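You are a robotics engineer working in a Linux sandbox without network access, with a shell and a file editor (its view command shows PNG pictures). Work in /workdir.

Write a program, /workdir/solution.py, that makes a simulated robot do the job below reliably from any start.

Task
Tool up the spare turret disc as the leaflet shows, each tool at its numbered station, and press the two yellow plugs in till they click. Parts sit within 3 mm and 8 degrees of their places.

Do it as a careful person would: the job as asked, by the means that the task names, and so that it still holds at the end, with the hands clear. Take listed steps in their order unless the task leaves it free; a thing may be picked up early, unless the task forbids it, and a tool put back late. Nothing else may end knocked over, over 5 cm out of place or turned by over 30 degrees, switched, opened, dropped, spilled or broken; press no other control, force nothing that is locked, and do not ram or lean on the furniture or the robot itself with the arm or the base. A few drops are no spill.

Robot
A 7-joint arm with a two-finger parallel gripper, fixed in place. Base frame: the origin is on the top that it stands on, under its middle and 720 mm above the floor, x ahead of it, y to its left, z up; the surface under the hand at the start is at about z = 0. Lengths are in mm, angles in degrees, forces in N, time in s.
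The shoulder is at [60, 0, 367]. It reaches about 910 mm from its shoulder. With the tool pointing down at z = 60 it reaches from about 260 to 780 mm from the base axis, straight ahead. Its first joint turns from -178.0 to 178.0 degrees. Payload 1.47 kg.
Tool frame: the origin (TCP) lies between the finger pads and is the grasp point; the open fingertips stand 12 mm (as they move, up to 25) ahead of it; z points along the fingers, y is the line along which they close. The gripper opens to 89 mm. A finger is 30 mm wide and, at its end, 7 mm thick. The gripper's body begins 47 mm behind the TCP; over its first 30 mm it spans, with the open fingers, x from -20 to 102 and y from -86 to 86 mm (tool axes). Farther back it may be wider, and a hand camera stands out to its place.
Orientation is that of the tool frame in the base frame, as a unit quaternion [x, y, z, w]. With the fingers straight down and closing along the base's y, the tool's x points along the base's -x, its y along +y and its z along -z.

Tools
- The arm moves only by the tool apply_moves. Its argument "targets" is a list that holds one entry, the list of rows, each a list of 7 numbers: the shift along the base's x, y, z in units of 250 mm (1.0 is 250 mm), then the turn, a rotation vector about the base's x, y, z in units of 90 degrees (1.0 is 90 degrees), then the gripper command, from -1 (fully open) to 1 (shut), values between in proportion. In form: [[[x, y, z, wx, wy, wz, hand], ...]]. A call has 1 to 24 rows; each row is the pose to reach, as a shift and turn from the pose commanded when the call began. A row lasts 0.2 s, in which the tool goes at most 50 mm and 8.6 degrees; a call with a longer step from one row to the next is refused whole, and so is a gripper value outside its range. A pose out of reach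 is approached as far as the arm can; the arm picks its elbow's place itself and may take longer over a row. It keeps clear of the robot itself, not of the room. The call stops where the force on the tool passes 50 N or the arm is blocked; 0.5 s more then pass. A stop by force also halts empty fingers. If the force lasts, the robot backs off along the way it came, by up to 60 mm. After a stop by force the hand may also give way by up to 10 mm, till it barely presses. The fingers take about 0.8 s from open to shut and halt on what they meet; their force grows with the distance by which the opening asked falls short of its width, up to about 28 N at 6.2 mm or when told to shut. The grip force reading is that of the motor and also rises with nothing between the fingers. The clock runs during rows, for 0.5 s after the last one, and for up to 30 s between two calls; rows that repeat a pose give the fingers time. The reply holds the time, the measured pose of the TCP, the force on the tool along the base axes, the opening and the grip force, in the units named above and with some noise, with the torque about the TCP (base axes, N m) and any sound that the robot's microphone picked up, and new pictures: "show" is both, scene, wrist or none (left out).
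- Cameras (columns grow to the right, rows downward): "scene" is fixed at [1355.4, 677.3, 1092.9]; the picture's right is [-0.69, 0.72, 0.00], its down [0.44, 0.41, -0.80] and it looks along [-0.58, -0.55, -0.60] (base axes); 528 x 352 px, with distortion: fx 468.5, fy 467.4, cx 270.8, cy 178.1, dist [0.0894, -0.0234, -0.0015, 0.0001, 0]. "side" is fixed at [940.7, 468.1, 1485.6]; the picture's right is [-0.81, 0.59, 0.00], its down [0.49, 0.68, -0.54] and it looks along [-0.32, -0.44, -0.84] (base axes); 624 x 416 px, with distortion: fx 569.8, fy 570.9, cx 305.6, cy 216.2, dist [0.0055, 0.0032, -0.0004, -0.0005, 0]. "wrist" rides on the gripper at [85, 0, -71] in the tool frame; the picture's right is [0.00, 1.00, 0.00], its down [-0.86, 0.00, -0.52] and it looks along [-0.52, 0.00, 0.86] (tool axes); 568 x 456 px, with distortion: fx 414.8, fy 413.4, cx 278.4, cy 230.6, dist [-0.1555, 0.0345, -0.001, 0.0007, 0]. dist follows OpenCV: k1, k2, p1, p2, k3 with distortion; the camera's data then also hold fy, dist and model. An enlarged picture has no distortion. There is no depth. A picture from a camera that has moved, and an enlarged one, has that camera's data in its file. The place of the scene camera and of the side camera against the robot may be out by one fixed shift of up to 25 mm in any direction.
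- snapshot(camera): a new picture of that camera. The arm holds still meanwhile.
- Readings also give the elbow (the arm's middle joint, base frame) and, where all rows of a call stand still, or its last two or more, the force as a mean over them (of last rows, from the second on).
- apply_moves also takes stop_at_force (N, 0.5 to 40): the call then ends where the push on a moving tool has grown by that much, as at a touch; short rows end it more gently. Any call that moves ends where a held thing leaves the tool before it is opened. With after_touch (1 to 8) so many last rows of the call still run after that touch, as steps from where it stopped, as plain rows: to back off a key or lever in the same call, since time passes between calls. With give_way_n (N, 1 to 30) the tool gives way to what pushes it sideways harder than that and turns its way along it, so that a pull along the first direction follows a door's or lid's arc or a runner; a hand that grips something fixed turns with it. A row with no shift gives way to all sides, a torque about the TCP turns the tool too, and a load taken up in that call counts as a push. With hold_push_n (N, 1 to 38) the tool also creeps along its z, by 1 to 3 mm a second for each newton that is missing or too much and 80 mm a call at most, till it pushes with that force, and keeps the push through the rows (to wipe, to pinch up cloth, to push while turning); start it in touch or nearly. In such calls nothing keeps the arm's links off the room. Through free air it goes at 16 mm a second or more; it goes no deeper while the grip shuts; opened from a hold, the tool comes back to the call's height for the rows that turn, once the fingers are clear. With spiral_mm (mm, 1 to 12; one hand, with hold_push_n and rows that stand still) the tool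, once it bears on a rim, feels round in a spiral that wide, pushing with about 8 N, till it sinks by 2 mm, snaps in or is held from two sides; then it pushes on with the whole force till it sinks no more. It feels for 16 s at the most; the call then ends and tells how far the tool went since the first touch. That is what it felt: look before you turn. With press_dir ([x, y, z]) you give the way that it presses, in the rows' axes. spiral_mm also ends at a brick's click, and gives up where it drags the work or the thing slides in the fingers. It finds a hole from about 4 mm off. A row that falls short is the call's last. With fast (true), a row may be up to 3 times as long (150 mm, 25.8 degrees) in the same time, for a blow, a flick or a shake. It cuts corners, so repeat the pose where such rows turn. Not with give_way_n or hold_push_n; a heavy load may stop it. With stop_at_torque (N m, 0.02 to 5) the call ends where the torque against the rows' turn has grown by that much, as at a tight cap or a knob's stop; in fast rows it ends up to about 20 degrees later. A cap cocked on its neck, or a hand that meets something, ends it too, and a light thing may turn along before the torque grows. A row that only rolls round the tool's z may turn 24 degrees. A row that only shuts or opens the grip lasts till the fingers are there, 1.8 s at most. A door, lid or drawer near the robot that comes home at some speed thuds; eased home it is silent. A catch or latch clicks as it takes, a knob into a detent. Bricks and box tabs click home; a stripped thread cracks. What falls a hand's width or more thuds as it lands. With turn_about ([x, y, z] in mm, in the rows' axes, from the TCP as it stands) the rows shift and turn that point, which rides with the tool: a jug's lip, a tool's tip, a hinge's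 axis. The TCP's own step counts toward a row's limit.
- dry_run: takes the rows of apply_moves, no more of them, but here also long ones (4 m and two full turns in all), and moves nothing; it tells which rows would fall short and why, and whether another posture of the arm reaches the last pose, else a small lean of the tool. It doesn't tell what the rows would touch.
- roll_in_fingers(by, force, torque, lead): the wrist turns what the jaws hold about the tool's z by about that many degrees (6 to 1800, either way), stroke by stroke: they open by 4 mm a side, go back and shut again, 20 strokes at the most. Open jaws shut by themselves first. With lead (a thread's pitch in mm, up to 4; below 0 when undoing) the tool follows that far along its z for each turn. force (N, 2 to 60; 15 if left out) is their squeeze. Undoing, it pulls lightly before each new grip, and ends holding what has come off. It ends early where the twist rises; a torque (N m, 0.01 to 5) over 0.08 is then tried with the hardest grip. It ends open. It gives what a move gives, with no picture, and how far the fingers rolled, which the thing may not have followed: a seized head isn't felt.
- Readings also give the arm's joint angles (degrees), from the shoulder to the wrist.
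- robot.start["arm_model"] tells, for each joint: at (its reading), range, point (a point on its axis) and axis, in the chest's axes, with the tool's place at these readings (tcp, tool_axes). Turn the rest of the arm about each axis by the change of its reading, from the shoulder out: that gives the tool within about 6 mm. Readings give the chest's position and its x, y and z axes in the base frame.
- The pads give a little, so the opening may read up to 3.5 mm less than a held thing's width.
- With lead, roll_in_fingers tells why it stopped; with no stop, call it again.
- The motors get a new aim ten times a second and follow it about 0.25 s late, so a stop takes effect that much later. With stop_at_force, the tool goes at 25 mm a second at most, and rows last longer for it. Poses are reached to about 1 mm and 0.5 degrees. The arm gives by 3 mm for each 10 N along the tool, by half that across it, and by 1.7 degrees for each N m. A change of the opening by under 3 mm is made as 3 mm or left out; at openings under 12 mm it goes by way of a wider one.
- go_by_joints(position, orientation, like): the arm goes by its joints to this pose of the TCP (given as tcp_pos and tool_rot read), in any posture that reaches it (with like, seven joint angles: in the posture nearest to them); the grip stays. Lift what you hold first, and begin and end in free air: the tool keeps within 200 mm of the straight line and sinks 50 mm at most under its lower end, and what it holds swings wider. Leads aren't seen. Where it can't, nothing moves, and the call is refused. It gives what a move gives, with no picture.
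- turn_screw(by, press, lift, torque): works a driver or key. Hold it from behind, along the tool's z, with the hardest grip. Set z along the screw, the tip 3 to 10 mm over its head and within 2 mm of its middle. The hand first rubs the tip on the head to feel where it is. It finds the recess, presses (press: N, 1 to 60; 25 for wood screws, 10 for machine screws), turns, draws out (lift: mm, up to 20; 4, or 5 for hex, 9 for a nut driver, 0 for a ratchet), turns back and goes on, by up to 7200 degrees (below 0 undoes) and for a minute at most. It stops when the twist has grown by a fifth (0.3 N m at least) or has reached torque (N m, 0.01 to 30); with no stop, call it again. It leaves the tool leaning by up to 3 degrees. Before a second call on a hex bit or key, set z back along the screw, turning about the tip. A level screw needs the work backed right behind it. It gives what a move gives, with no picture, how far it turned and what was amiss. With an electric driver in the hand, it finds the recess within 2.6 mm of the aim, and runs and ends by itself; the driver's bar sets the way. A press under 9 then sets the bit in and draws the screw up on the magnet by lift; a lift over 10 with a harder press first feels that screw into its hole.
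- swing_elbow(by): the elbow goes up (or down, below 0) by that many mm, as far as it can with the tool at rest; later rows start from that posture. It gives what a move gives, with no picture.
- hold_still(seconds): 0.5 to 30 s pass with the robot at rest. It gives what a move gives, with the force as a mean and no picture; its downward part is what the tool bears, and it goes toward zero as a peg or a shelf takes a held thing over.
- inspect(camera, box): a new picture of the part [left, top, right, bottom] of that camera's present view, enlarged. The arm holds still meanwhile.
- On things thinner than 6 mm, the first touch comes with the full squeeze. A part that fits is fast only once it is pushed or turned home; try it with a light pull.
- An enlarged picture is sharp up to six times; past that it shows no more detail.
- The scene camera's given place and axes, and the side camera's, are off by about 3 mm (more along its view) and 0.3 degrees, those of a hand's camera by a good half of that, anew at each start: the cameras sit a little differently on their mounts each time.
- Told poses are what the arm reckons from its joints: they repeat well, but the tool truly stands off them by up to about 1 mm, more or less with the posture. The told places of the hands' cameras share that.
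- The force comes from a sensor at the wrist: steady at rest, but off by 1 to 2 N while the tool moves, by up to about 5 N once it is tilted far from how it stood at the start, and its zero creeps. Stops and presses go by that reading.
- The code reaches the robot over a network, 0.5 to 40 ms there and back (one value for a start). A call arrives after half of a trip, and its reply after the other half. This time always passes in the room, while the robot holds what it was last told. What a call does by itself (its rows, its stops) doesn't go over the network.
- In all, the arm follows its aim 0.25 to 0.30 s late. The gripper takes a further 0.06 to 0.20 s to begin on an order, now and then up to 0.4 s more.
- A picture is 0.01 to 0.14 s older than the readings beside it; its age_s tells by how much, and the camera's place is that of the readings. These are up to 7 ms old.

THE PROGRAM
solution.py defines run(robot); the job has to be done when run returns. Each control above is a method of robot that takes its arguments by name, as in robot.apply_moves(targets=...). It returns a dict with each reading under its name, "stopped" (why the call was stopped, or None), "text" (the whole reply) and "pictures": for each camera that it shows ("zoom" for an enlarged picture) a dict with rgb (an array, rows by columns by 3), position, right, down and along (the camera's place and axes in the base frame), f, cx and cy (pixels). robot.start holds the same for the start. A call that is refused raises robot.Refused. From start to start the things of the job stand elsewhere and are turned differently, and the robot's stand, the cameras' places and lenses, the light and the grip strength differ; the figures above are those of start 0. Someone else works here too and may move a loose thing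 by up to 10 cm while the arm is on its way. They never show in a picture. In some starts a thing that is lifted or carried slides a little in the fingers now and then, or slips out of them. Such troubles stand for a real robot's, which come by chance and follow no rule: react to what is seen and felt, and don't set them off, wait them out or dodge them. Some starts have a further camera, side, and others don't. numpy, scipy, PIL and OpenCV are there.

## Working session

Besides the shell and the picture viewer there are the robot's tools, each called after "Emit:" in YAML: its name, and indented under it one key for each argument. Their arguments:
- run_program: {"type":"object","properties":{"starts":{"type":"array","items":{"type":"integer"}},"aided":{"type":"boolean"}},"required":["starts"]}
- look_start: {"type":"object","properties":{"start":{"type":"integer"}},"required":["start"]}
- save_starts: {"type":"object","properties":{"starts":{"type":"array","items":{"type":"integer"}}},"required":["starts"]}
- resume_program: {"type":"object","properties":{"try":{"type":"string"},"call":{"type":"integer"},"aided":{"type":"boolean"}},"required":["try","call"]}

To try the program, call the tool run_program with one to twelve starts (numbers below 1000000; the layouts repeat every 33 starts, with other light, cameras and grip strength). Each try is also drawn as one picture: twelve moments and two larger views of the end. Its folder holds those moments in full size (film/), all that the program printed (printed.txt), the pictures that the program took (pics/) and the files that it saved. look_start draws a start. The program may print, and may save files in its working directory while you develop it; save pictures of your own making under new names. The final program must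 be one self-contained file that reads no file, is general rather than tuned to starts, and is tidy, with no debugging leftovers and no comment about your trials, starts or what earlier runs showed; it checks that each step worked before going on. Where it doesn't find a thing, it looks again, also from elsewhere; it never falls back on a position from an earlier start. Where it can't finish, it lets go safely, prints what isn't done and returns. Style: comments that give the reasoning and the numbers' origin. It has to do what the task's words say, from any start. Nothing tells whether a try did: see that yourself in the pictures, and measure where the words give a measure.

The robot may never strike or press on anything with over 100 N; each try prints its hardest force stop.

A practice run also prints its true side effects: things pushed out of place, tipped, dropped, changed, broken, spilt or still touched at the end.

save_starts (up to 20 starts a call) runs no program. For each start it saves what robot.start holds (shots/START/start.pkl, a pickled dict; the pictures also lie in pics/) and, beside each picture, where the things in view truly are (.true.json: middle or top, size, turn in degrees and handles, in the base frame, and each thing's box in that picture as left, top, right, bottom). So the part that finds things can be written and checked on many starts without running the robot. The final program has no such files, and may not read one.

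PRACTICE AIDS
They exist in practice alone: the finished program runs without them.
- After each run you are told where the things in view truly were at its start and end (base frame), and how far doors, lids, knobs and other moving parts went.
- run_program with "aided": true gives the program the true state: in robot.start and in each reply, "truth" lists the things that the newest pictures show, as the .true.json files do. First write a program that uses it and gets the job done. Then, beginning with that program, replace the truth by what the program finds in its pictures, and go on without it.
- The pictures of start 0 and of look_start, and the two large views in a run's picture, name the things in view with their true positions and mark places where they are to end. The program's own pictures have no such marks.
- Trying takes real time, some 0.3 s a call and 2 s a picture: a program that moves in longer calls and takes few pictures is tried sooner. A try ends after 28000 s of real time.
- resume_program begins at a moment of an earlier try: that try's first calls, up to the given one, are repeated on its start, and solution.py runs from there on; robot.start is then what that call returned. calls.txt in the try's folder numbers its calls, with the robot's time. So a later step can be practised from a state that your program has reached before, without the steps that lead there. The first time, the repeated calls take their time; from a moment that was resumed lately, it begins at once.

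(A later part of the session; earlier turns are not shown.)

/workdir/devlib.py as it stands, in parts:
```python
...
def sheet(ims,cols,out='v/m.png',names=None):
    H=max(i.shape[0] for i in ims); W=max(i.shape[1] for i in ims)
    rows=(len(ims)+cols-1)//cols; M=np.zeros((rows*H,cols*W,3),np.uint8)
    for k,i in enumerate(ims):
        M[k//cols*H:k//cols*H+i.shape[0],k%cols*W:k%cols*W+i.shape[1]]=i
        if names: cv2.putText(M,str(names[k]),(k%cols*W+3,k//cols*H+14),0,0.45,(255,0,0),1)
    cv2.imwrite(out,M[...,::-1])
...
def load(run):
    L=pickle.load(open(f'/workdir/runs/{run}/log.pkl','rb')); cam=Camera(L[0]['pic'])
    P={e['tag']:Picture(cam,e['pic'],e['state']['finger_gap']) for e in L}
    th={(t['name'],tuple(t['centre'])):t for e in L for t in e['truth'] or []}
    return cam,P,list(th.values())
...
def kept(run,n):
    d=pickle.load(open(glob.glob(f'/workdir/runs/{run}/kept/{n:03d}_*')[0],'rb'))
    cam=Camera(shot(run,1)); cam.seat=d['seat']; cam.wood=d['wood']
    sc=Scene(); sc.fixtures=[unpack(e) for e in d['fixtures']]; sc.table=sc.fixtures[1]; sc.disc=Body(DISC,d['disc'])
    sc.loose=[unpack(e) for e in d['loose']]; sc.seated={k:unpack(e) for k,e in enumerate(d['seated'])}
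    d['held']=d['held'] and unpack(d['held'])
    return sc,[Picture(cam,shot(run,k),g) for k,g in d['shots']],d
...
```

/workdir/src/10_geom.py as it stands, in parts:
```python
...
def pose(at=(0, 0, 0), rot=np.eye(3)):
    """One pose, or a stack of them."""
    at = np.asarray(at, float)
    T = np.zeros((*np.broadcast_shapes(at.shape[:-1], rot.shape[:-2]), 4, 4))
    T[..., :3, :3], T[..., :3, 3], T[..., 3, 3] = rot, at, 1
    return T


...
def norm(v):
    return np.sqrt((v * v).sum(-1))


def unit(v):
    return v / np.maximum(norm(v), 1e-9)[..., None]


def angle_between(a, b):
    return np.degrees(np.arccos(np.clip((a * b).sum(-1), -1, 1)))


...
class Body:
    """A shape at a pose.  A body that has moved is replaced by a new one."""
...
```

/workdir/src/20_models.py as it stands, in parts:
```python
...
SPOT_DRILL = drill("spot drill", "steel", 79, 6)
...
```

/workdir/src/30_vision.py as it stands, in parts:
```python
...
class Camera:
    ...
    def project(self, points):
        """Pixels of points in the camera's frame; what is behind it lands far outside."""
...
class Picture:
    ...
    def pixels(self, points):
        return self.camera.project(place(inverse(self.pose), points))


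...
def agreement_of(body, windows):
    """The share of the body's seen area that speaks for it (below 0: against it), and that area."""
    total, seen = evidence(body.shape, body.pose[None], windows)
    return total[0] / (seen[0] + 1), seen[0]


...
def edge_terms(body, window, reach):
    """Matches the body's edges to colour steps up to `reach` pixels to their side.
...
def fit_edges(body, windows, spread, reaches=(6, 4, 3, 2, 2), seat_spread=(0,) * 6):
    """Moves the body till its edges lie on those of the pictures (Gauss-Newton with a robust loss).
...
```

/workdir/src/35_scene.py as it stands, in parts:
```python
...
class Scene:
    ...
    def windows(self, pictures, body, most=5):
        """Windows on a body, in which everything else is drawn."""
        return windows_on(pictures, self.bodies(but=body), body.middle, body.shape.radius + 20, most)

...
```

```bash
cd /workdir && grep -v " kept " runs/014_start0/log.txt | cut -c1-190 | sed -n '195,420p'
```

```text
268  449.9 by way of the table inf inf
268  449.9 by way of the table inf inf
268  449.9 by way of the table inf inf
268  449.9 direct inf
268  449.9 by way of the table inf inf
268  449.9 by way of the table inf inf
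268  449.9 by way of the table inf inf
268  449.9 direct inf
268  449.9 by way of the table inf inf
268  449.9 by way of the table inf inf
268  449.9 by way of the table inf inf
268  449.9 ==== sleeve at station 7
272  466.7     close sleeve [-154 -392   19] e[1.2 0.1 -0.1] T0/0 dy0 (1619.72 0.92 0.48)
272  466.7 direct 1.85
272  466.7 grasp 28 [0.0 0.0 46.5] lean 0.00 0.00 gap 46.00 46.00 short 5.77 [-118 30 -0 132 -0 18 2] [-40 17 -0 137 -0 26 5]
274  471.5 hover [-0.1 0.2 0.0] 0.54 0.90 816.21 brass [-154.0, -392.0, 19.0] y-99 T0
276  476.4 gap 27.50 [0.0 -0.0 -0.1]
280  482.9 held [-0.1 -0.0 0.4] [0.1 -0.0 -0.0] 0.73 (0.80 725.49)
280  482.9 held [-0.0 -0.0 0.3] [0.1 0.0 -0.0] 0.74 (0.80 726.59)
280  482.9 hole [-0.3 -0.7 -0.0] 0.75 (0.87 1250.85)
282  484.0 held [0.2 -0.0 -0.1] [0.1 0.2 -0.0] 0.73 (0.85 671.36)
282  484.0 held [0.4 -0.0 -0.4] [0.1 0.1 -0.0] 0.70 (0.85 682.81)
282  484.0 hole [-0.2 -0.1 -0.0] 0.79 (0.85 1005.47)
283  485.1 aim [-0.4 -0.1] short 5.69
284  486.7 left 5.35 round [390.0, -280.0, 52.0] y-54 T0 brass [390.0, -281.0, 113.0] y-28 T0
287  489.4 after False 0.77 384.85 round [390.0, -280.0, 52.0] y-54 T0 brass [389.0, -280.0, 77.0] y-31 T0
291  494.8 claimed sleeve at station 7
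291  494.8     close round holder [ 390 -280   52] e[-0.5 1.1 -0.0] T0/0 dy0 0
291  494.8     close sleeve [ 389 -280   77] e[0.5 1.1 -0.0] T0/0 dy0 0
291  494.8     close EXTRA spot drill [382.5 -319.6 54.6] T89 (417.30 0.40 0.06)
291  494.8 ==== sleeve at station 3
295  506.9     close sleeve [-115 -449   13] e[0.9 0.9 -0.1] T80/81 dy0 (1630.94 0.91 0.48)
295  506.9 direct 3.73
295  506.9 grasp 28 [13.5 0.0 45.8] lean 20.63 60.00 gap 46.00 46.00 short 7.04 [-143 38 23 140 -7 -10 -40] [-84 40 5 110 20 87 14]
297  510.9 hover [0.7 -0.8 0.0] 0.53 0.99 848.20 brass [-115.0, -449.0, 13.0] y95 T81
299  516.1 gap 28.20 [-0.1 -0.0 0.1]
304  523.5 held [-0.3 -0.1 0.7] [0.0 0.3 -0.1] 0.73 (0.00 0.00)
304  523.5 held [-0.3 -0.1 0.7] [0.0 0.3 -0.1] 0.73 (0.00 0.00)
304  523.5 hole [1.3 2.5 -0.0] 0.42 (0.65 1146.42)
306  524.6 held [0.1 0.0 -0.1] [0.0 0.0 -0.1] 0.72 (0.00 0.00)
306  524.6 held [0.1 0.0 -0.1] [0.0 0.0 -0.1] 0.72 (0.00 0.00)
306  524.6 hole [0.9 0.3 -0.0] 0.26 (0.55 1196.70)
307  525.7 aim [-0.1 -0.1] short 6.90
308  527.2 left 6.17 round [210.0, -280.0, 52.0] y-179 T0 brass [210.0, -278.0, 112.0] y73 T0
311  529.9 after False 0.88 385.93 round [210.0, -280.0, 52.0] y-179 T0 brass [210.0, -280.0, 77.0] y73 T0
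315  536.2 claimed sleeve at station 3
315  536.2     close round holder [ 210 -280   52] e[-0.5 0.7 -0.0] T0/0 dy0 0
315  536.2     close sleeve [ 210 -280   77] e[-0.5 0.7 -0.0] T0/0 dy0 0
315  536.2     close EXTRA countersink [247.0 -290.2 89.4] T81 (527.97 0.24 0.09)
315  536.2     close EXTRA countersink [264.6 -294.4 61.3] T82 (370.62 0.30 0.14)
315  536.2 ==== countersink at station 5
319  550.0     close countersink [  12 -401   44] e[0.5 1.1 0.1] T0/0 dy0 (1299.96 0.81 0.36)
319  550.0 direct 2.03
319  550.0 grasp 25.00 [1.2 0.0 79.1] lean 7.50 7.50 gap 43.00 43.00 short 0.00 [-97 22 0 136 1 30 4] [-57 18 0 128 0 42 2]
321  557.0 hover [0.0 0.0 0.0] 0.37 0.95 801.84 counte[12.0, -401.0, 44.0] y73 T0
323  562.5 gap 24.30 [-0.3 0.0 0.1]
327  568.2 held [1.2 0.4 -0.7] [-0.4 -0.3 0.0] 0.46 (0.37 483.72)
327  568.2 held [8.4 0.0 -11.6] [0.0 -3.0 -0.0] 0.28 (0.36 465.78)
327  568.2 hole [0.2 0.6 0.0] 0.56 (0.83 343.80)
329  569.3 held [0.0 -0.0 0.2] [-0.2 0.1 0.0] 0.52 (0.27 541.22)
329  569.3 held [1.7 -0.1 -2.2] [-0.1 -0.7 0.0] 0.44 (0.26 539.14)
329  569.3 hole [0.2 0.5 0.0] 0.68 (0.91 304.81)
330  570.4 aim [-0.1 -0.0] short 0.00
331  573.1 left 0.75 brass [300.0, -370.0, 77.0] y96 T0 round [300.0, -370.0, 52.0] y-72 T0 counte[299.0, -368.0, 148.0] y114 T1
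334  575.9 after True 0.63 483.69 brass [300.0, -370.0, 77.0] y96 T0 round [300.0, -370.0, 52.0] y-73 T0 counte[300.0, -370.0, 100.0] y114 T0
334  575.9 ==== spot drill at station 1
338  581.3     close round holder [ 390 -280   52] e[-0.5 1.1 -0.0] T0/0 dy0 0
338  581.3     close sleeve [ 389 -280   77] e[0.5 1.1 -0.0] T0/0 dy0 0
338  581.3     close square holder [ 374 -354   53] e[-0.1 0.8 -0.5] T0/0 dy0 0
338  581.3     close EXTRA spot drill [333.8 -353.9 55.5] T88 (452.56 0.45 0.13)
338  581.3     close EXTRA countersink [360.4 -302.4 64.1] T93 (505.08 0.27 0.08)
342  592.4     close sleeve [ 300 -370   77] e[-0.3 0.9 -0.0] T0/0 dy0 0
342  592.4     close round holder [ 300 -370   52] e[-0.3 0.9 -0.0] T0/0 dy0 0
342  592.4     close countersink [ 300 -370  100] e[-0.3 0.9 -0.5] T0/0 dy0 0
342  592.4     close square holder [ 374 -354   53] e[-0.1 0.8 -0.5] T0/0 dy0 0
346  603.2     close MISSING spot drill [7.0, -286.0, 45.0] T0
346  603.2     close thread tap [  63 -286   56] e[0.8 1.2 0.5] T0/0 dy0 (1001.85 0.86 0.45)
350  615.9     close twist drill [ 119 -286   66] e[0.0 1.0 0.1] T0/0 dy0 (1051.68 0.76 0.44)
350  615.9     close EXTRA thread tap [62.7 -316.0 27.7] T86 (313.25 0.28 0.24)
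354  627.5     close spot drill [   7 -286   45] e[0.5 0.7 0.1] T0/0 dy0 (400.66 0.59 0.24)
354  627.5     close thread tap [  63 -286   56] e[0.7 0.7 1.1] T0/0 dy0 (953.33 0.91 0.45)
354  627.5 direct 1.52
354  627.5 grasp 12 [0.0 0.0 61.9] lean 0.00 0.00 gap 30.00 30.00 short 4.50 [-100 10 -0 164 -0 6 26] [-38 -3 0 163 -0 21 7]
356  631.4 hover [-0.6 -0.7 0.0] 0.25 0.46 338.77 spot d[7.0, -286.0, 45.0] y180 T0
358  636.3 gap 12.20 [-0.4 -0.0 0.3]
362  642.2 held [0.2 -0.1 -0.3] [0.0 -0.2 0.0] 0.28 (0.61 335.47)
362  642.2 held [-0.1 -0.3 -3.9] [-0.1 4.2 0.0] 0.45 (0.57 366.81)
362  642.2 hole [0.1 0.5 0.0] 0.59 (0.86 342.77)
364  643.5 held [-0.2 0.0 0.1] [-0.0 0.3 0.0] 0.45 (0.68 319.49)
364  643.5 held [2.1 -0.3 -9.3] [0.1 6.8 -0.0] 0.62 (0.66 349.25)
364  643.5 hole [-0.1 0.7 0.0] 0.68 (0.90 330.18)
365  644.5 aim [4.0 -3.8] short 19.06
366  645.8 left 46.41 spot d[299.0, -189.0, 141.0] y-99 T4 round [300.0, -190.0, 52.0] y-104 T0 brass [300.0, -189.0, 77.0] y166 T0
367  663.1   .. the tool went since the first touch: [5.4, -6.3, -5.4]
367  663.1 left after spiral 38.40
369  664.3 held [0.9 0.3 1.0] [0.1 0.0 -0.0] 0.33 (0.26 169.23)
369  664.3 held [1.0 0.6 -15.7] [-0.1 -3.9 0.0] 0.56 (0.70 124.56)
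369  664.3 hole [-0.8 0.2 0.0] 0.10 (0.61 316.44)
371  665.4 held [-0.1 0.1 0.1] [-0.1 0.3 0.0] 0.45 (0.51 170.15)
371  665.4 held [4.8 -0.0 -5.8] [-0.0 -1.1 0.0] 0.44 (0.48 175.41)
371  665.4 hole [-0.5 0.3 0.0] 0.67 (0.89 341.57)
372  666.4 aim [-2.9 3.0] short 34.48
372  666.4 TROUBLE the spot drill has turned too far in the fingers
376  672.7 held [-1.6 0.2 -1.1] [0.1 -1.8 -0.0] 0.38 (0.15 310.11)
376  672.7 held [1.1 0.0 -4.2] [0.1 -2.7 -0.0] 0.49 (0.15 314.11)
380  678.3 ==== spot drill at station 1
385  684.6     close MISSING spot drill [60.0, -453.0, 40.0] T0
389  690.6     close round holder [ 300 -190   52] e[-0.7 0.9 -0.0] T0/0 dy0 0
389  690.6     close sleeve [ 299 -190   77] e[0.3 0.9 -0.0] T0/0 dy0 0
389  690.6     close EXTRA countersink [301.8 -236.1 59.3] T82 (586.97 0.39 0.08)
389  690.6     close EXTRA countersink [319.6 -270.0 67.7] T86 (550.17 0.29 0.07)
389  690.6     close EXTRA countersink [297.2 -281.6 65.5] T85 (580.14 0.29 0.08)
389  690.6     close EXTRA countersink [266.4 -209.9 62.6] T78 (374.29 0.27 0.07)
393  702.2     close sleeve [ 300 -370   77] e[-0.3 0.9 -0.0] T0/0 dy0 0
393  702.2     close round holder [ 300 -370   52] e[-0.3 0.9 -0.0] T0/0 dy0 0
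393  702.2     close countersink [ 300 -370  100] e[-0.3 0.9 -0.5] T0/0 dy0 0
393  702.2     close square holder [ 374 -354   53] e[-0.1 0.8 -0.5] T0/0 dy0 0
397  712.9     close round holder [ 210 -280   52] e[-0.5 0.7 -0.0] T0/0 dy0 0
397  712.9     close sleeve [ 210 -280   77] e[-0.5 0.7 -0.0] T0/0 dy0 0
397  712.9     close square holder [ 226 -206   53] e[-0.9 1.0 -0.5] T0/0 dy0 0
397  712.9     close EXTRA spot drill [224.7 -249.0 56.1] T88 (391.12 0.39 0.14)
397  712.9 direct inf
397  712.9 by way of the table inf inf
397  712.9 by way of the table inf inf
397  712.9 by way of the table inf inf
397  712.9 TROUBLE the hand can't get at the spot drill
398  719.2 ==== spot drill at station 1
402  723.4     close round holder [ 210 -280   52] e[-0.5 0.7 -0.0] T0/0 dy0 0
402  723.4     close sleeve [ 210 -280   77] e[-0.5 0.7 -0.0] T0/0 dy0 0
402  723.4     close square holder [ 226 -206   53] e[-0.9 1.0 -0.5] T0/0 dy0 0
402  723.4     close EXTRA spot drill [227.3 -247.4 55.8] T90 (337.86 0.30 0.12)
402  723.4 direct inf
402  723.4 by way of the table inf inf
402  723.4 by way of the table inf inf
402  723.4 by way of the table inf inf
402  723.4 direct inf
402  723.4 by way of the table inf inf
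402  723.4 by way of the table inf inf
402  723.4 by way of the table inf inf
402  723.4 direct inf
402  723.4 by way of the table 2.75 4.75
402  723.4 grasp 12 [22.9 0.0 27.5] lean 7.29 0.00 gap 17.00 30.00 short 0.00 [-38 11 -10 157 -26 11 89] [-90 35 -0 126 -0 19 -0]
404  732.3 hover [-1.3 -1.6 0.0] 0.13 0.14 593.78 
406  737.2 gap 0.00 [-0.1 -0.0 -0.2]
407  738.4 TROUBLE the fingers did not get hold of the spot drill
408  739.9 ==== spot drill at station 1
413  746.3     close EXTRA countersink [291.7 -255.3 65.4] T84 (382.06 0.22 0.09)
413  746.3     close EXTRA spot drill [317.4 -283.0 60.6] T95 (333.90 0.27 0.14)
413  746.3     close EXTRA countersink [313.5 -279.9 64.7] T80 (563.57 0.30 0.08)
413  746.3     close EXTRA spot drill [281.7 -295.7 62.4] T89 (328.00 0.27 0.10)
413  746.3 direct inf
413  746.3 by way of the table inf inf
413  746.3 by way of the table inf inf
413  746.3 by way of the table inf inf
413  746.3 direct inf
413  746.3 by way of the table 2.38 4.38
413  746.3 grasp 12 [22.7 0.0 5.5] lean 1.63 1.50 gap 22.00 30.00 short 0.00 [-39 15 -2 149 -4 16 -93] [-90 38 -0 121 -0 20 -0]
415  757.4 hover [-0.4 -0.8 0.0] 0.10 -0.03 924.72 
415  757.4 TROUBLE the countersink is no longer where it was
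416  759.0 ==== spot drill at station 1
420  764.4     close sleeve [ 300 -370   77] e[-0.3 0.9 -0.0] T0/0 dy0 0
420  764.4     close round holder [ 300 -370   52] e[-0.3 0.9 -0.0] T0/0 dy0 0
420  764.4     close countersink [ 300 -370  100] e[-0.3 0.9 -0.5] T0/0 dy0 0
420  764.4     close square holder [ 374 -354   53] e[-0.1 0.8 -0.5] T0/0 dy0 0
444  797.2     search MISSING spot drill [60.0, -453.0, 40.0] T0
444  797.2 ==== spot drill at station 1
468  847.1     search MISSING spot drill [60.0, -453.0, 40.0] T0
468  847.1 ==== spot drill at station 1
468  847.1 ==== thread tap at station 7
472  873.9     close twist drill [ 119 -286   66] e[0.2 0.8 0.9] T0/0 dy0 (918.56 0.73 0.44)
472  873.9     close thread tap [  63 -286   56] e[0.2 0.8 0.6] T0/0 dy0 (1057.11 0.91 0.43)
472  873.9 direct 0.80
472  873.9 grasp 12 [1.3 0.0 68.8] lean 7.50 7.50 gap 30.00 30.00 short 0.00 [-94 8 4 161 17 17 31] [-41 18 0 130 1 40 4]
474  878.6 hover [0.7 0.4 -0.0] 0.55 0.80 551.51 thread[63.0, -286.0, 56.0] y180 T0
476  883.6 gap 12.20 [-0.7 0.0 0.2]
480  889.7 held [-0.4 -0.1 0.8] [-0.1 1.3 0.0] 0.69 (0.62 365.36)
480  889.7 held [1.4 -0.0 -1.5] [-0.0 0.5 0.0] 0.74 (0.63 370.93)
480  889.7 hole [-0.5 -0.4 0.0] 0.59 (0.83 379.80)
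482  890.8 held [-0.5 -0.0 0.6] [-0.0 0.3 0.0] 0.74 (0.62 340.34)
482  890.8 held [1.4 -0.0 -5.8] [0.0 2.1 -0.0] 0.54 (0.56 375.67)
482  890.8 hole [-0.5 0.0 0.0] 0.64 (0.85 317.08)
483  891.8 aim [-0.2 -1.0] short 0.00
484  894.6 left -0.58 round [390.0, -280.0, 52.0] y-54 T0 brass [389.0, -280.0, 77.0] y-31 T0 thread[390.0, -281.0, 158.0] y-88 T2
487  897.4 after True 0.80 421.13 round [390.0, -280.0, 52.0] y-54 T0 brass [390.0, -280.0, 77.0] y-31 T0 thread[390.0, -280.0, 107.0] y-88 T0
487  897.4 ==== twist drill at station 3
492  903.6     close twist drill [ 119 -286   66] e[0.3 0.8 0.4] T0/0 dy0 (951.27 0.77 0.38)
492  903.6 direct 0.82
492  903.6 grasp 12 [5.3 0.0 70.3] lean 7.50 7.50 gap 30.00 30.00 short 0.00 [-79 10 0 157 1 20 2] [-62 2 -0 153 -0 33 -1]
494  910.5 hover [-0.1 0.4 0.0] 0.48 0.71 621.66 twist [119.0, -286.0, 66.0] y180 T0
496  915.8 gap 12.20 [0.0 0.0 2.4]
500  919.6 held [0.3 0.2 0.3] [0.1 0.7 -0.0] 0.75 (0.87 178.89)
500  919.6 held [1.0 0.3 3.7] [0.2 -2.0 -0.0] 0.67 (0.87 159.97)
500  919.6 hole [0.5 0.2 0.0] 0.61 (0.89 360.78)
502  920.7 held [0.2 0.1 0.1] [0.1 -0.1 -0.0] 0.83 (0.88 147.77)
502  920.7 held [5.6 0.4 -17.8] [-0.1 4.7 0.0] 0.59 (0.81 203.16)
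502  920.7 hole [0.4 0.1 0.0] 0.67 (0.90 326.30)
503  921.8 aim [0.1 -0.8] short 0.00
504  924.5 left 0.41 round [210.0, -280.0, 52.0] y-179 T0 brass [210.0, -280.0, 77.0] y73 T0 twist [210.0, -279.0, 166.0] y-159 T1
507  927.2 after True 0.79 364.04 round [210.0, -280.0, 52.0] y-179 T0 brass [210.0, -280.0, 77.0] y73 T0 twist [210.0, -280.0, 117.0] y-158 T0
514  940.9 final plug at station 4 0.89 yellow[236.0, -344.0, 53.0] y140 T0
514  940.9 final plug at station 8 0.91 yellow[364.0, -217.0, 53.0] y177 T0
514  940.9 final square holder at station 2 0.81 square[226.0, -206.0, 53.0] y135 T0
514  940.9 final square holder at station 6 0.87 square[374.0, -354.0, 53.0] y-45 T0
514  940.9 final round holder at station 5 0.79 brass [300.0, -370.0, 77.0] y96 T0 round [300.0, -370.0, 52.0] y-73 T0 counte[300.0, -370.0, 100.0] y114 T0
514  940.9 final round holder at station 1 0.83 round [300.0, -190.0, 52.0] y-98 T0 brass [299.0, -190.0, 77.0] y172 T0
514  940.9 final round holder at station 7 0.71 round [390.0, -280.0, 52.0] y-54 T0 brass [390.0, -280.0, 77.0] y-31 T0 thread[390.0, -280.0, 107.0] y-88 T0
514  940.9 final round holder at station 3 0.85 round [210.0, -280.0, 52.0] y-179 T0 brass [210.0, -280.0, 77.0] y73 T0 twist [210.0, -280.0, 117.0] y-158 T0
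514  940.9 final sleeve at station 5 0.59 brass [300.0, -370.0, 77.0] y96 T0 round [300.0, -370.0, 52.0] y-73 T0 counte[300.0, -370.0, 100.0] y114 T0
514  940.9 final sleeve at station 1 0.75 round [300.0, -190.0, 52.0] y-98 T0 brass [299.0, -190.0, 77.0] y172 T0
514  940.9 final sleeve at station 7 0.77 round [390.0, -280.0, 52.0] y-54 T0 brass [390.0, -280.0, 77.0] y-31 T0 thread[390.0, -280.0, 107.0] y-88 T0
514  940.9 final sleeve at station 3 0.64 round [210.0, -280.0, 52.0] y-179 T0 brass [210.0, -280.0, 77.0] y73 T0 twist [210.0, -280.0, 117.0] y-158 T0
514  940.9 final countersink at station 5 0.91 brass [300.0, -370.0, 77.0] y96 T0 round [300.0, -370.0, 52.0] y-73 T0 counte[300.0, -370.0, 100.0] y114 T0
514  940.9 final thread tap at station 7 0.70 round [390.0, -280.0, 52.0] y-54 T0 brass [390.0, -280.0, 77.0] y-31 T0 thread[390.0, -280.0, 107.0] y-88 T0
514  940.9 final twist drill at station 3 0.61 round [210.0, -280.0, 52.0] y-179 T0 brass [210.0, -280.0, 77.0] y73 T0 twist [210.0, -280.0, 117.0] y-158 T0
514  940.9 ==== spot drill at station 1
539  973.4     search MISSING spot drill [60.0, -453.0, 40.0] T0
539  973.4 ==== spot drill at station 1
563 1019.8     search MISSING spot drill [60.0, -453.0, 40.0] T0
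563 1019.8 ==== spot drill at station 1
569 1048.7 final plug at station 4 0.89 yellow[236.0, -344.0, 53.0] y140 T0
569 1048.7 final plug at station 8 0.91 yellow[364.0, -217.0, 53.0] y177 T0
569 1048.7 final square holder at station 2 0.81 square[226.0, -206.0, 53.0] y135 T0
569 1048.7 final square holder at station 6 0.85 square[374.0, -354.0, 53.0] y-45 T0
569 1048.7 final round holder at station 5 0.77 brass [300.0, -370.0, 77.0] y96 T0 round [300.0, -370.0, 52.0] y-73 T0 counte[300.0, -370.0, 100.0] y114 T0
569 1048.7 final round holder at station 1 0.83 round [300.0, -190.0, 52.0] y-98 T0 brass [299.0, -190.0, 77.0] y172 T0
569 1048.7 final round holder at station 7 0.73 round [390.0, -280.0, 52.0] y-54 T0 brass [390.0, -280.0, 77.0] y-31 T0 thread[390.0, -280.0, 107.0] y-88 T0
```

```bash
cd /workdir && grep " kept " runs/014_start0/log.txt | awk '$2>625 && $2<690'; grep " kept " runs/014_start0/log.txt | awk '$2>885 && $2<925'
```

```text
354  627.5 kept 80 close pics [119, 120]
356  631.4 kept 81 hover pics [121]
362  642.2 kept 82 held pics [122]
364  643.5 kept 83 held pics [123]
369  664.3 kept 84 held pics [124]
371  665.4 kept 85 held pics [125]
376  672.7 kept 86 held pics [126]
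385  684.6 kept 87 close pics [127, 128]
480  889.7 kept 100 held pics [170]
482  890.8 kept 101 held pics [171]
487  897.4 kept 102 after pics [172]
492  903.6 kept 103 close pics [173, 174]
494  910.5 kept 104 hover pics [175]
500  919.6 kept 105 held pics [176]
502  920.7 kept 106 held pics [177]
```

```bash
cd /workdir && cat > t4.py <<'E'
from devlib import *
ims=[]
for n in (81,82,83,84,100,105):
    sc,pics,d=kept('014_start0',n)
    p=pics[0]
    im=cv2.resize(p.rgb[100:456,120:440],None,fx=2,fy=2,interpolation=cv2.INTER_CUBIC)
    ims.append(im)
sheet(ims,3)
E
python3 t4.py
```

```text
(no output)
```

View /workdir/v/m.png

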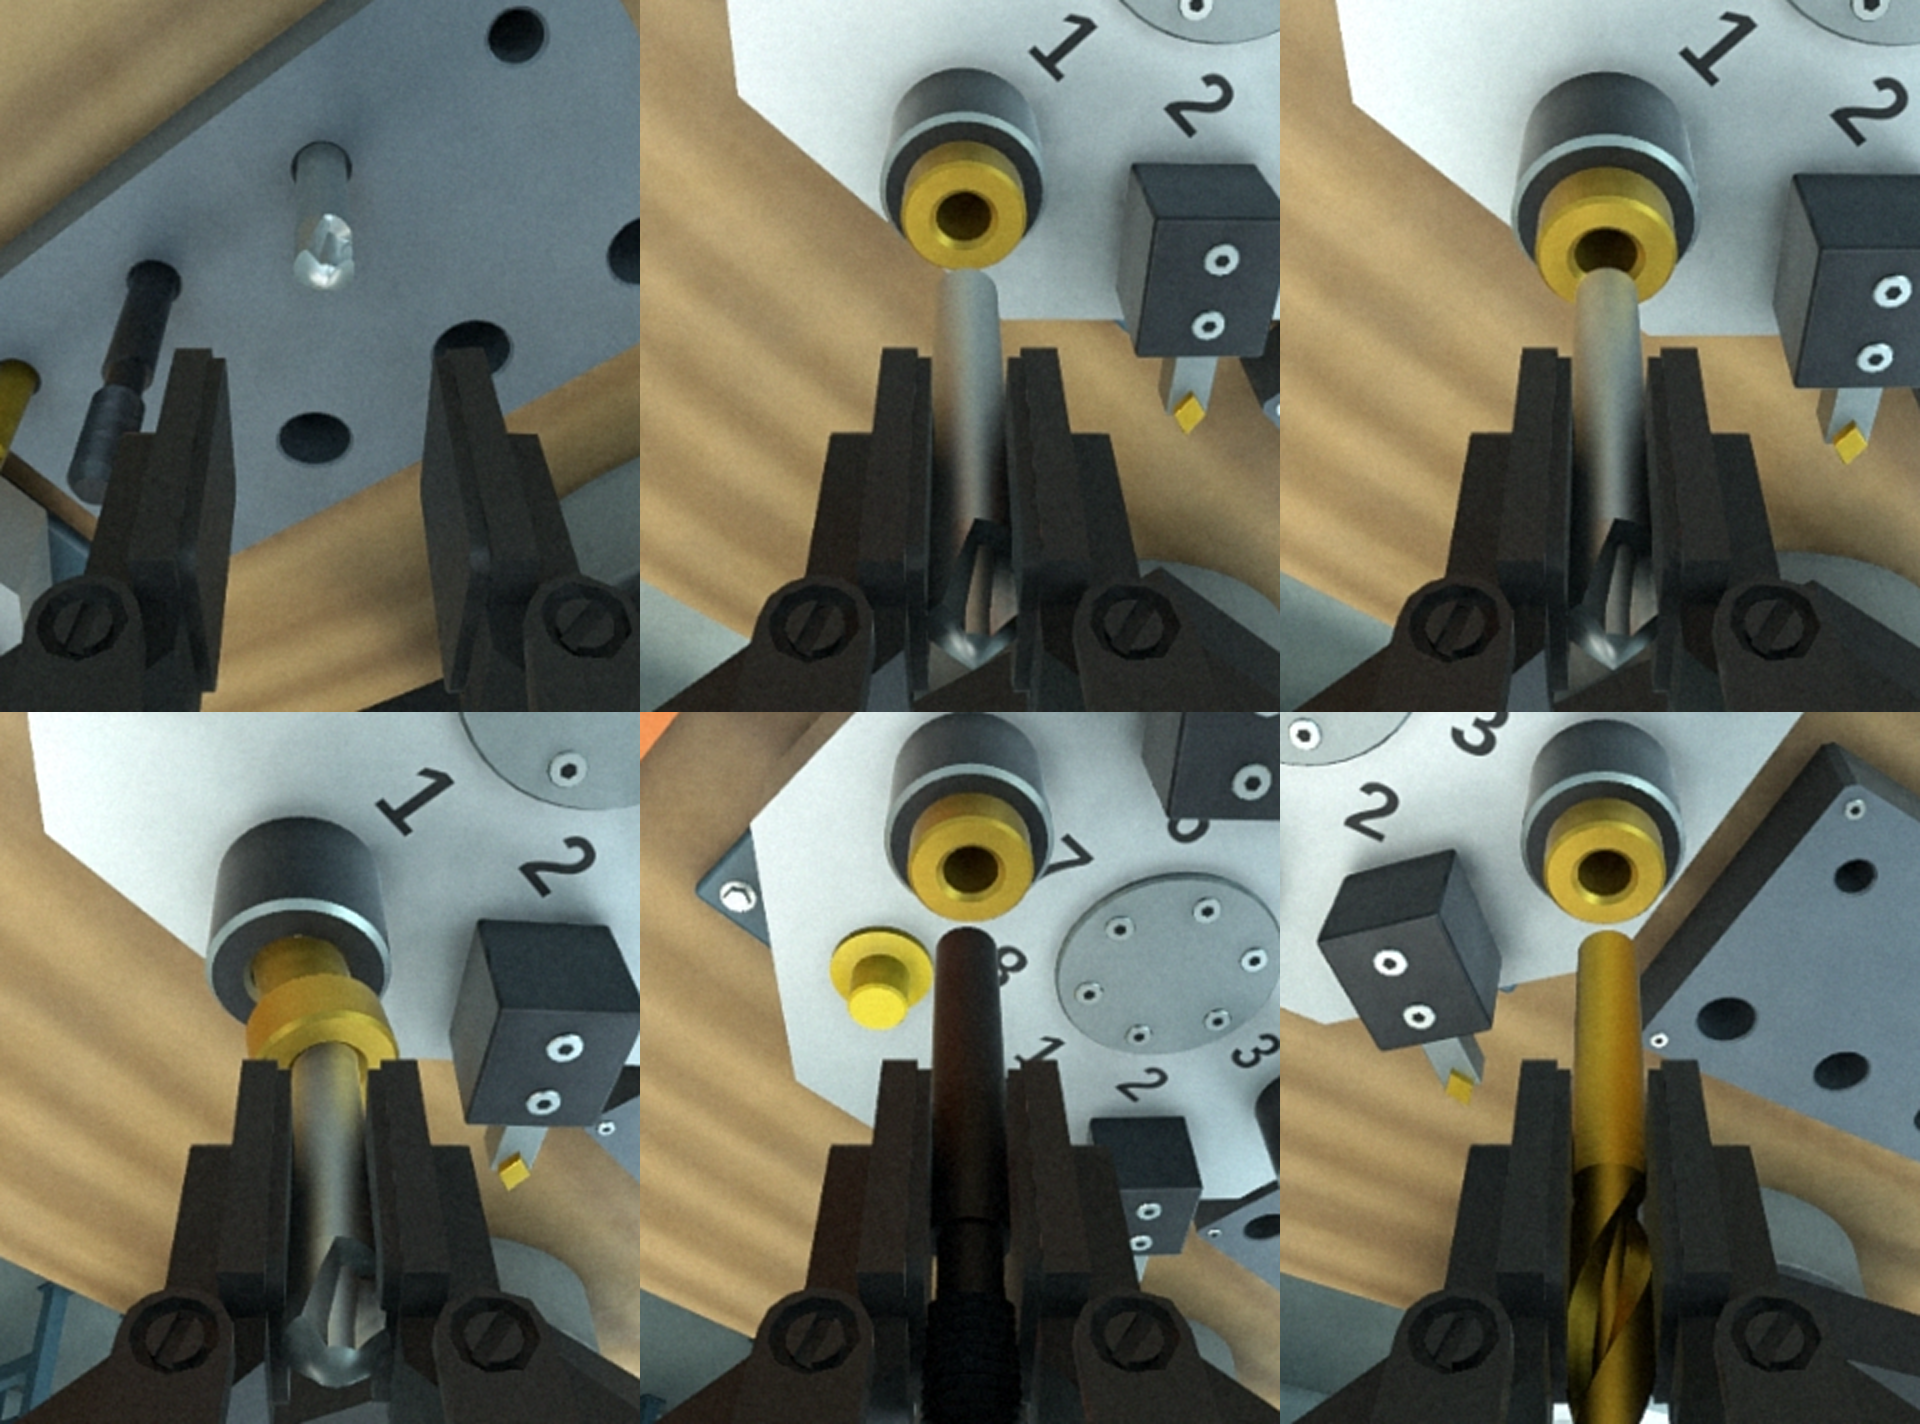

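```bash
cd /workdir && grep " kept " runs/014_start0/log.txt | grep search; cat > t4.py <<'E'
from devlib import *
ims=[]
def crop(p,at,r=60,size=300):
    u=p.pixels(at); s=414*r/norm(at-p.eye)
    if not(0<u[0]<568 and 0<u[1]<456): return None
    M=np.array([[size/2/s,0,size/2-u[0]*size/2/s],[0,size/2/s,size/2-u[1]*size/2/s]])
    return cv2.warpAffine(p.rgb,M,(size,size),flags=cv2.INTER_CUBIC)
at=np.array([60,-453,40.])
for n in (87,98):
    sc,pics,d=kept('014_start0',n)
    print(d['tag'])
    ims+=[i for i in (crop(p,at) for p in pics) if i is not None]
sheet(ims,4)
E
python3 t4.py
```

```text
444  797.2 kept 96 search pics [143, 144, 145, 146, 147, 148, 149, 150, 151, 152, 153, 154]
468  847.1 kept 97 search pics [155, 156, 157, 158, 159, 160, 161, 162, 163, 164, 165, 166]
539  973.4 kept 109 search pics [182, 183, 184, 185, 186, 187, 188, 189, 190, 191, 192, 193]
563 1019.8 kept 110 search pics [194, 195, 196, 197, 198, 199, 200, 201, 202, 203, 204, 205]
close
close
```

View /workdir/v/m.png

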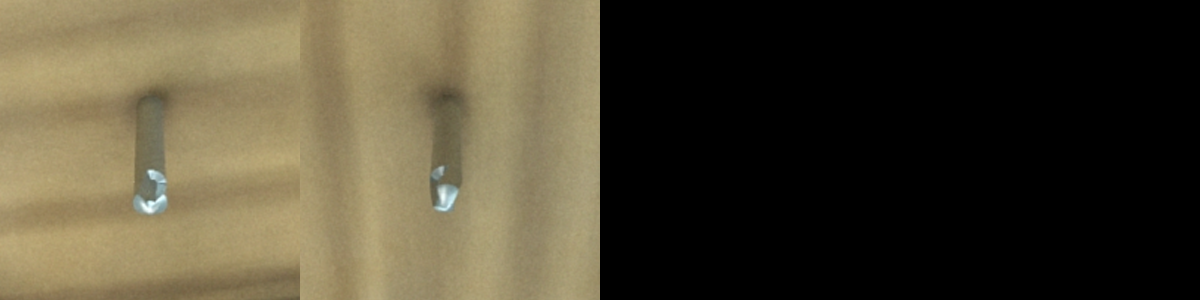

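```bash
cd /workdir && cat > t4.py <<'E'
import json,glob
for s in range(33):
    th={}
    for f in glob.glob(f'shots/{s}/pics/*.true.json'):
        j=json.load(open(f)); j=j if isinstance(j,list) else j.get('things',j)
        for t in j: th[t['name'],tuple(t['centre'])]=t
    print(s,' | '.join('%s %s T%d'%(t['name'][:6],[int(v) for v in t['centre']],t['tilt']) for t in sorted(th.values(),key=lambda t:t['name']) if t['name'].split()[0] in('spot','countersink','thread','twist')))
E
python3 t4.py
```

```text
0 counte [12, -401, 44] T0 | spot d [7, -286, 45] T0 | thread [63, -286, 56] T0 | twist  [119, -286, 66] T0
1 counte [81, -439, 44] T0 | spot d [7, -236, 45] T0 | thread [63, -236, 56] T0 | twist  [119, -236, 66] T0
2 counte [43, -398, 44] T0 | spot d [-43, -286, 45] T0 | thread [13, -286, 56] T0 | twist  [69, -286, 66] T0
3 counte [-115, -452, 44] T0 | spot d [-93, -286, 45] T0 | thread [-37, -286, 56] T0 | twist  [19, -286, 66] T0
4 counte [-192, -397, 44] T0 | spot d [-93, -286, 45] T0 | thread [-37, -286, 56] T0 | twist  [19, -286, 66] T0
5 counte [168, -166, 49] T0 | thread [247, -87, 56] T0 | twist  [286, -47, 66] T0
6 counte [-130, -365, 44] T0 | spot d [-93, -236, 45] T0 | thread [-37, -236, 56] T0 | twist  [19, -236, 66] T0
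7 counte [-143, -226, 44] T0 | spot d [7, -286, 45] T0 | thread [63, -286, 56] T0 | twist  [119, -286, 66] T0
8 counte [-119, -290, 44] T0 | spot d [7, -286, 45] T0 | thread [63, -286, 56] T0 | twist  [119, -286, 66] T0
9 counte [323, -245, 44] T0 | spot d [207, -127, 45] T0 | thread [247, -87, 56] T0 | twist  [286, -47, 66] T0
10 counte [-159, -251, 44] T0 | spot d [-43, -286, 45] T0 | thread [13, -286, 56] T0 | twist  [69, -286, 66] T0
11 counte [254, -393, 44] T0 | spot d [57, -236, 45] T0 | thread [113, -236, 56] T0 | twist  [169, -236, 66] T0
12 counte [91, -305, 44] T0 | spot d [-43, -236, 45] T0 | thread [13, -236, 56] T0 | twist  [69, -236, 66] T0
13 counte [-82, -410, 44] T0 | thread [63, -286, 56] T0 | twist  [119, -286, 66] T0
14 counte [441, -98, 44] T0 | spot d [172, -162, 45] T0 | thread [211, -122, 56] T0 | twist  [251, -83, 66] T0
15 counte [298, -310, 44] T0 | spot d [172, -233, 45] T0 | thread [211, -193, 56] T0 | twist  [251, -153, 66] T0
16 counte [13, -465, 44] T0 | spot d [-93, -286, 45] T0 | thread [-37, -286, 56] T0 | twist  [19, -286, 66] T0
17 counte [194, -433, 44] T0 | spot d [-43, -286, 45] T0 | thread [13, -286, 56] T0 | twist  [69, -286, 66] T0
18 counte [105, -337, 44] T0 | spot d [7, -236, 45] T0 | thread [63, -236, 56] T0 | twist  [119, -236, 66] T0
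19 counte [128, -361, 44] T0 | spot d [7, -286, 45] T0 | thread [63, -286, 56] T0 | twist  [119, -286, 66] T0
20 thread [247, -87, 56] T0 | twist  [286, -47, 66] T0
21 counte [92, -322, 44] T0 | spot d [-43, -236, 45] T0 | thread [13, -236, 56] T0 | twist  [69, -236, 66] T0
22 counte [-90, -336, 44] T0 | thread [63, -236, 56] T0 | twist  [119, -236, 66] T0
23 counte [352, -135, 44] T0 | spot d [207, -127, 45] T0 | thread [247, -87, 56] T0 | twist  [286, -47, 66] T0
24 counte [-12, -479, 44] T0 | spot d [7, -286, 45] T0 | thread [63, -286, 56] T0 | twist  [119, -286, 66] T0
25 counte [481, -133, 44] T0 | spot d [207, -127, 45] T0 | thread [247, -87, 56] T0 | twist  [286, -47, 66] T0
26 counte [137, -424, 44] T0 | spot d [57, -236, 45] T0 | thread [113, -236, 56] T0 | twist  [169, -236, 66] T0
27 counte [245, -448, 44] T0 | spot d [57, -286, 45] T0 | thread [113, -286, 56] T0 | twist  [169, -286, 66] T0
28 counte [-48, -352, 44] T0 | spot d [57, -286, 45] T0 | thread [113, -286, 56] T0 | twist  [169, -286, 66] T0
29 counte [-169, -348, 44] T0 | spot d [7, -286, 45] T0 | thread [63, -286, 56] T0 | twist  [119, -286, 66] T0
30 counte [-149, -286, 49] T0 | spot d [-93, -286, 45] T0 | thread [-37, -286, 56] T0 | twist  [19, -286, 66] T0
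31 counte [149, -408, 44] T0 | spot d [107, -286, 45] T0 | thread [163, -286, 56] T0 | twist  [219, -286, 66] T0
32 counte [19, -413, 44] T0 | spot d [7, -286, 45] T0 | thread [63, -286, 56] T0 | twist  [119, -286, 66] T0
```

```bash
cd /workdir && cat > t4.py <<'E'
from devlib import *
for s in (5,13,51,0,2):
    L=pickle.load(open(f'/workdir/runs/011_start{s}/log.pkl','rb'))
    th={(t['name'],tuple(t['centre'])):t for e in L for t in e['truth'] or []}
    print(s,len(th),' | '.join('%s %s T%d'%(t['name'][:6],[int(v) for v in t['centre']],t['tilt']) for t in sorted(th.values(),key=lambda t:t['name']) if t['name'].split()[0] in('spot','countersink','thread','twist')))
E
python3 t4.py; cat t3.py; cat both.sh; nproc
```

```text
5 17 counte [168, -166, 49] T0 | spot d [207, -127, 45] T0 | thread [247, -87, 56] T0 | twist  [286, -47, 66] T0
13 17 counte [-82, -410, 44] T0 | spot d [7, -286, 45] T0 | thread [63, -286, 56] T0 | twist  [119, -286, 66] T0
51 16 counte [105, -337, 44] T0 | spot d [7, -236, 45] T0 | thread [63, -236, 56] T0 | twist  [119, -236, 66] T0
0 16 counte [12, -401, 44] T0 | spot d [7, -286, 45] T0 | thread [63, -286, 56] T0 | twist  [119, -286, 66] T0
2 16 counte [43, -398, 44] T0 | spot d [-43, -286, 45] T0 | thread [13, -286, 56] T0 | twist  [69, -286, 66] T0
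from devlib import *
for r in sorted(glob.glob('runs/011_*'))[int(sys.argv[1])::2]:
    cam,P,th=load(r[5:]); pics=[p for k,p in P.items() if k[0]=='s']; cal=[p for k,p in P.items() if k[0]=='c']
    sc=Scene(); B=true_bodies(th); sc.fixtures=[B[1],B[0],B[3],B[4]]; sc.disc=B[2]; t=time.time()
    b=seat_camera(pics[::2]+cal,sc.disc,lambda:sc.windows(cal,sc.disc)); t=time.time()-t
    o=[]
    for p in cal:
        f,m,_=fit_edges(b,sc.windows([p],sc.disc),(3,3,3,0,0,2),(8,6,4,3,2)); o.append(fmt((f.pose-b.pose)[:3,3]))
    print(r[9:],seat6(cam),(b.pose-sc.disc.pose)[:3,3].round(1),*o,round(t,1))
export OMP_NUM_THREADS=1 OPENBLAS_NUM_THREADS=1; python3 $1 0 > /tmp/a 2>&1 & python3 $1 1 > /tmp/b 2>&1; wait; cat /tmp/a /tmp/b
2
```

```bash
cd /workdir && cat > t4.py <<'E'
from devlib import *
at=np.array([60,-453,0.])
for n in (87,96,97):
    sc,pics,d=kept('014_start0',n)
    for p in pics:
        u=p.pixels(at+[0,0,40])
        if 0<u[0]<568 and 0<u[1]<456:
            pts=at+np.arange(8,80,10)[:,None]*Z; pts=pts+3*unit((p.eye-at)*[1,1,0])
            U=p.pixels(pts).round().astype(int).clip(0,[567,455])
            print(n,round(norm(p.eye-at)),round(angle_between(unit(p.eye-at),Z)),' '.join('(%.2f %.2f %.2f)'%tuple(c) for c in p.colours[U[:,1],U[:,0]]))
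    b=Body(SPOT_DRILL,pose(at)); w=sc.windows(pics,b); print(agreement_of(b,w),fit_edges(b,w,(3,3,2,4,4,5), (7, 5, 4, 3, 2))[1])
E
python3 t4.py
```

```text
87 283 27 (-0.28 -0.06 -0.07) (-0.25 -0.06 -0.06) (-0.24 -0.06 -0.08) (-0.24 -0.07 -0.08) (-0.25 -0.06 -0.09) (-0.12 -0.12 -0.17) (-0.23 -0.14 -0.19) (-0.02 -0.19 -0.23)
87 279 26 (-0.36 -0.04 0.00) (-0.38 -0.01 -0.01) (-0.35 -0.02 0.00) (-0.33 -0.03 -0.00) (-0.33 -0.02 0.00) (-0.30 -0.05 -0.06) (-0.31 -0.06 -0.05) (0.35 -0.22 -0.29)
(np.float64(-0.1943696662417402), np.float64(346.73338088167884)) 0.21371482445019374
96 610 10 (-0.38 -0.00 -0.01) (-0.37 -0.01 -0.01) (-0.19 -0.06 -0.10) (0.06 -0.09 -0.18) (0.25 -0.13 -0.23) (0.19 -0.15 -0.24) (0.13 -0.17 -0.25) (0.33 -0.18 -0.28)
96 728 34 (-0.45 -0.03 -0.04) (-0.38 -0.02 -0.02) (-0.27 -0.04 -0.04) (-0.30 -0.05 -0.01) (-0.29 -0.05 -0.02) (0.21 -0.10 -0.21) (-0.25 -0.13 -0.16) (0.26 -0.16 -0.25)
96 896 48 (-0.95 -0.18 -0.25) (-0.97 -0.20 -0.24) (-0.97 -0.22 -0.23) (-0.92 -0.20 -0.24) (-0.95 -0.19 -0.28) (-1.00 -0.21 -0.25) (-0.94 -0.20 -0.27) (-0.98 -0.19 -0.26)
96 647 30 (-0.91 -0.10 -0.21) (-0.92 -0.13 -0.19) (-0.93 -0.12 -0.19) (-0.94 -0.13 -0.19) (-0.92 -0.09 -0.21) (-0.95 -0.11 -0.21) (-0.92 -0.08 -0.21) (-0.98 -0.12 -0.18)
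96 582 15 (-0.33 -0.04 -0.04) (-0.29 -0.03 -0.05) (-0.25 -0.03 -0.05) (-0.24 -0.05 -0.04) (-0.17 -0.07 -0.10) (-0.06 -0.14 -0.18) (-0.10 -0.20 -0.21) (0.13 -0.21 -0.26)
96 635 28 (-0.93 -0.15 -0.21) (-0.96 -0.14 -0.24) (-0.94 -0.15 -0.23) (-0.94 -0.15 -0.23) (-0.94 -0.15 -0.25) (-0.94 -0.14 -0.23) (-0.97 -0.16 -0.21) (-0.95 -0.14 -0.25)
96 651 22 (-0.34 -0.05 -0.10) (-0.29 -0.06 -0.09) (-0.27 -0.05 -0.07) (-0.27 -0.05 -0.07) (-0.26 -0.07 -0.08) (-0.14 -0.10 -0.15) (0.19 -0.19 -0.25) (0.44 -0.17 -0.28)
(np.float64(0.052414519218334295), np.float64(1636.5851637558444)) 0.08483855626086512
97 605 7 (-0.28 -0.02 -0.08) (-0.23 -0.03 -0.08) (-0.22 -0.03 -0.09) (-0.20 -0.06 -0.11) (-0.04 -0.13 -0.19) (0.03 -0.16 -0.22) (0.21 -0.19 -0.27) (0.33 -0.19 -0.29)
97 666 25 (-0.51 -0.02 -0.01) (-0.42 -0.02 -0.01) (-0.37 -0.03 -0.00) (-0.31 -0.02 -0.03) (-0.31 -0.04 -0.02) (0.30 -0.10 -0.25) (-0.14 -0.12 -0.18) (0.25 -0.12 -0.26)
97 828 43 (-0.42 -0.03 -0.01) (-0.24 -0.05 -0.03) (-0.29 -0.04 0.01) (-0.27 -0.04 -0.04) (-0.23 -0.05 -0.03) (0.29 -0.12 -0.22) (-0.33 -0.13 -0.16) (0.33 -0.17 -0.25)
97 697 36 (-0.98 -0.09 -0.20) (-0.98 -0.13 -0.19) (-0.97 -0.15 -0.25) (-0.89 -0.19 -0.29) (-0.94 -0.27 -0.29) (-0.99 -0.26 -0.29) (-1.06 -0.25 -0.28) (-1.18 -0.23 -0.27)
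97 593 19 (-0.43 -0.01 -0.00) (-0.31 -0.02 -0.01) (-0.26 -0.03 -0.01) (-0.26 -0.02 -0.01) (-0.26 -0.01 -0.01) (-0.24 -0.05 -0.04) (-0.02 -0.17 -0.20) (0.31 -0.16 -0.26)
97 602 21 (-0.35 -0.06 -0.09) (-0.27 -0.06 -0.09) (-0.27 -0.05 -0.07) (-0.23 -0.05 -0.07) (-0.22 -0.08 -0.09) (0.40 -0.16 -0.25) (-0.03 -0.18 -0.25) (0.34 -0.15 -0.26)
97 715 38 (-0.78 -0.24 -0.31) (-0.76 -0.27 -0.29) (-0.74 -0.24 -0.33) (-0.75 -0.25 -0.31) (-0.75 -0.25 -0.31) (-0.81 -0.25 -0.28) (-1.08 -0.18 -0.30) (-0.99 -0.20 -0.31)
97 709 32 (-0.40 -0.05 -0.10) (-0.28 -0.04 -0.08) (-0.27 -0.04 -0.04) (-0.23 -0.05 -0.07) (-0.23 -0.04 -0.07) (-0.23 -0.05 -0.08) (-0.12 -0.12 -0.17) (0.44 -0.15 -0.27)
(np.float64(0.007194604538926604), np.float64(2083.8286583600066)) 0.11202274199432855
```

```bash
cd /workdir && cat > t4.py <<'E'
from devlib import *
ims=[]
for n in (82,100,105):
    sc,pics,d=kept('014_start0',n)
    p=pics[0]; b=Body(d['held'].shape,p.hand.pose@d['held'].pose)
    w=sc.windows([p],b)[0]
    S=4; im=cv2.resize(p.rgb,None,fx=S,fy=S,interpolation=cv2.INTER_CUBIC)
    mv,wt,pts,_=edge_terms(b,w,3)
    for u,m,t in zip(p.camera.project(pts),mv,wt):
        cv2.circle(im,tuple(((u+.5)*S).astype(int)),2,(0,255,0) if abs(m)<.8 and t>.3 else (255,0,0),-1)
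    print(np.c_[mv,wt].round(1).T)
    ims.append(im[200*S:456*S,210*S:360*S])
sheet(ims,3)
E
python3 t4.py
```

```text
[[ 0.1 -1.9 -0.5 -0.2 -0.1  0.5  0.4  0.4  0.5 -0.2  0.  -0.2 -0.6  2.9 -1.2  0.2 -1.6 -2.7 -0.5  1.8 -0.3  1.  -1.1  2.2  1.2 -0.6 -2.5 -1.7 -0.6 -0.6 -0.6 -0.9  0.5 -0.   0.2  0.2  0.  -0.6 -0.9
  -0.7 -0.5 -0.4 -0.4 -0.9 -1.7 -1.1  0.4 -1.2  0.5 -1.1 -1.1  0.2 -0.1  0.6  0.1  0.8  0.9 -0.3 -0.1 -0.3 -0.5 -0.1 -0.1 -0.4 -0.1  1.1 -1.4 -2.1 -1.2 -0.3  2.5  1.9  1.3]
 [ 1.   1.   0.2  0.3  0.1  0.9  0.9  1.   1.   1.   1.   0.   0.9  1.   1.   0.6  0.4  0.3  0.2  1.   0.1  1.   1.   0.5  0.4  0.2  0.7  0.3  0.2  0.2  0.1  0.   0.1  0.2  0.2  0.2  0.3  0.3  0.3
   0.3  0.3  0.2  0.2  0.2  0.2  0.   0.   0.1  0.1  0.   0.3  0.1  0.2  0.4  0.4  0.3  0.3  0.3  0.9  0.9  0.9  1.   1.   1.   1.   1.   1.   1.   1.   1.   1.   1.   1. ]]
[[-2.4 -2.2 -1.7 -1.  -0.   0.5 -0.8 -1.5 -2.1 -2.4 -2.8  0.3  0.2 -0.2 -0.3  0.   0.   0.   0.  -0.2 -0.3 -0.  -0.6  2.1  1.3 -0.5 -0.1  0.1 -1.7 -1.2 -0.7 -1.5 -0.  -0.1 -0.3  0.  -0.1 -0.1  0.1
  -1.5  1.4  0.6 -0.1 -0.8 -1.  -1.4]
 [ 1.   1.   0.9  0.9  0.8  0.8  0.9  0.9  1.   1.   1.   1.   1.   1.   1.   1.   1.   1.   1.   1.   1.   1.   1.   1.   0.8  1.   1.   1.   1.   1.   1.   1.   1.   1.   1.   1.   1.   1.   1.
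   1.   1.   1.   0.7  1.   1.   1. ]]
[[-2.3 -1.9 -1.3 -0.5  0.4  0.8 -0.9 -2.3 -2.6 -2.7 -2.6  0.7  0.5  0.   0.1  0.4  0.4  0.4 -0.   0.   0.1  0.2  0.4  2.   1.5  3.6 -0.9 -0.7  1.5  1.1  1.   0.7  1.1  1.   0.6  0.4  0.4  0.2  0.4
  -3.7 -1.5 -1.6 -1.9 -1.7  3.2]
 [ 1.   1.   0.9  0.8  0.8  0.7  0.6  0.9  1.   1.   1.   0.9  1.   1.   1.   1.   1.   1.   1.   1.   1.   1.   1.   1.   1.   1.   0.9  1.   1.   1.   1.   1.   1.   1.   1.   1.   1.   1.   1.
   1.   1.   1.   1.   0.4  1. ]]
```

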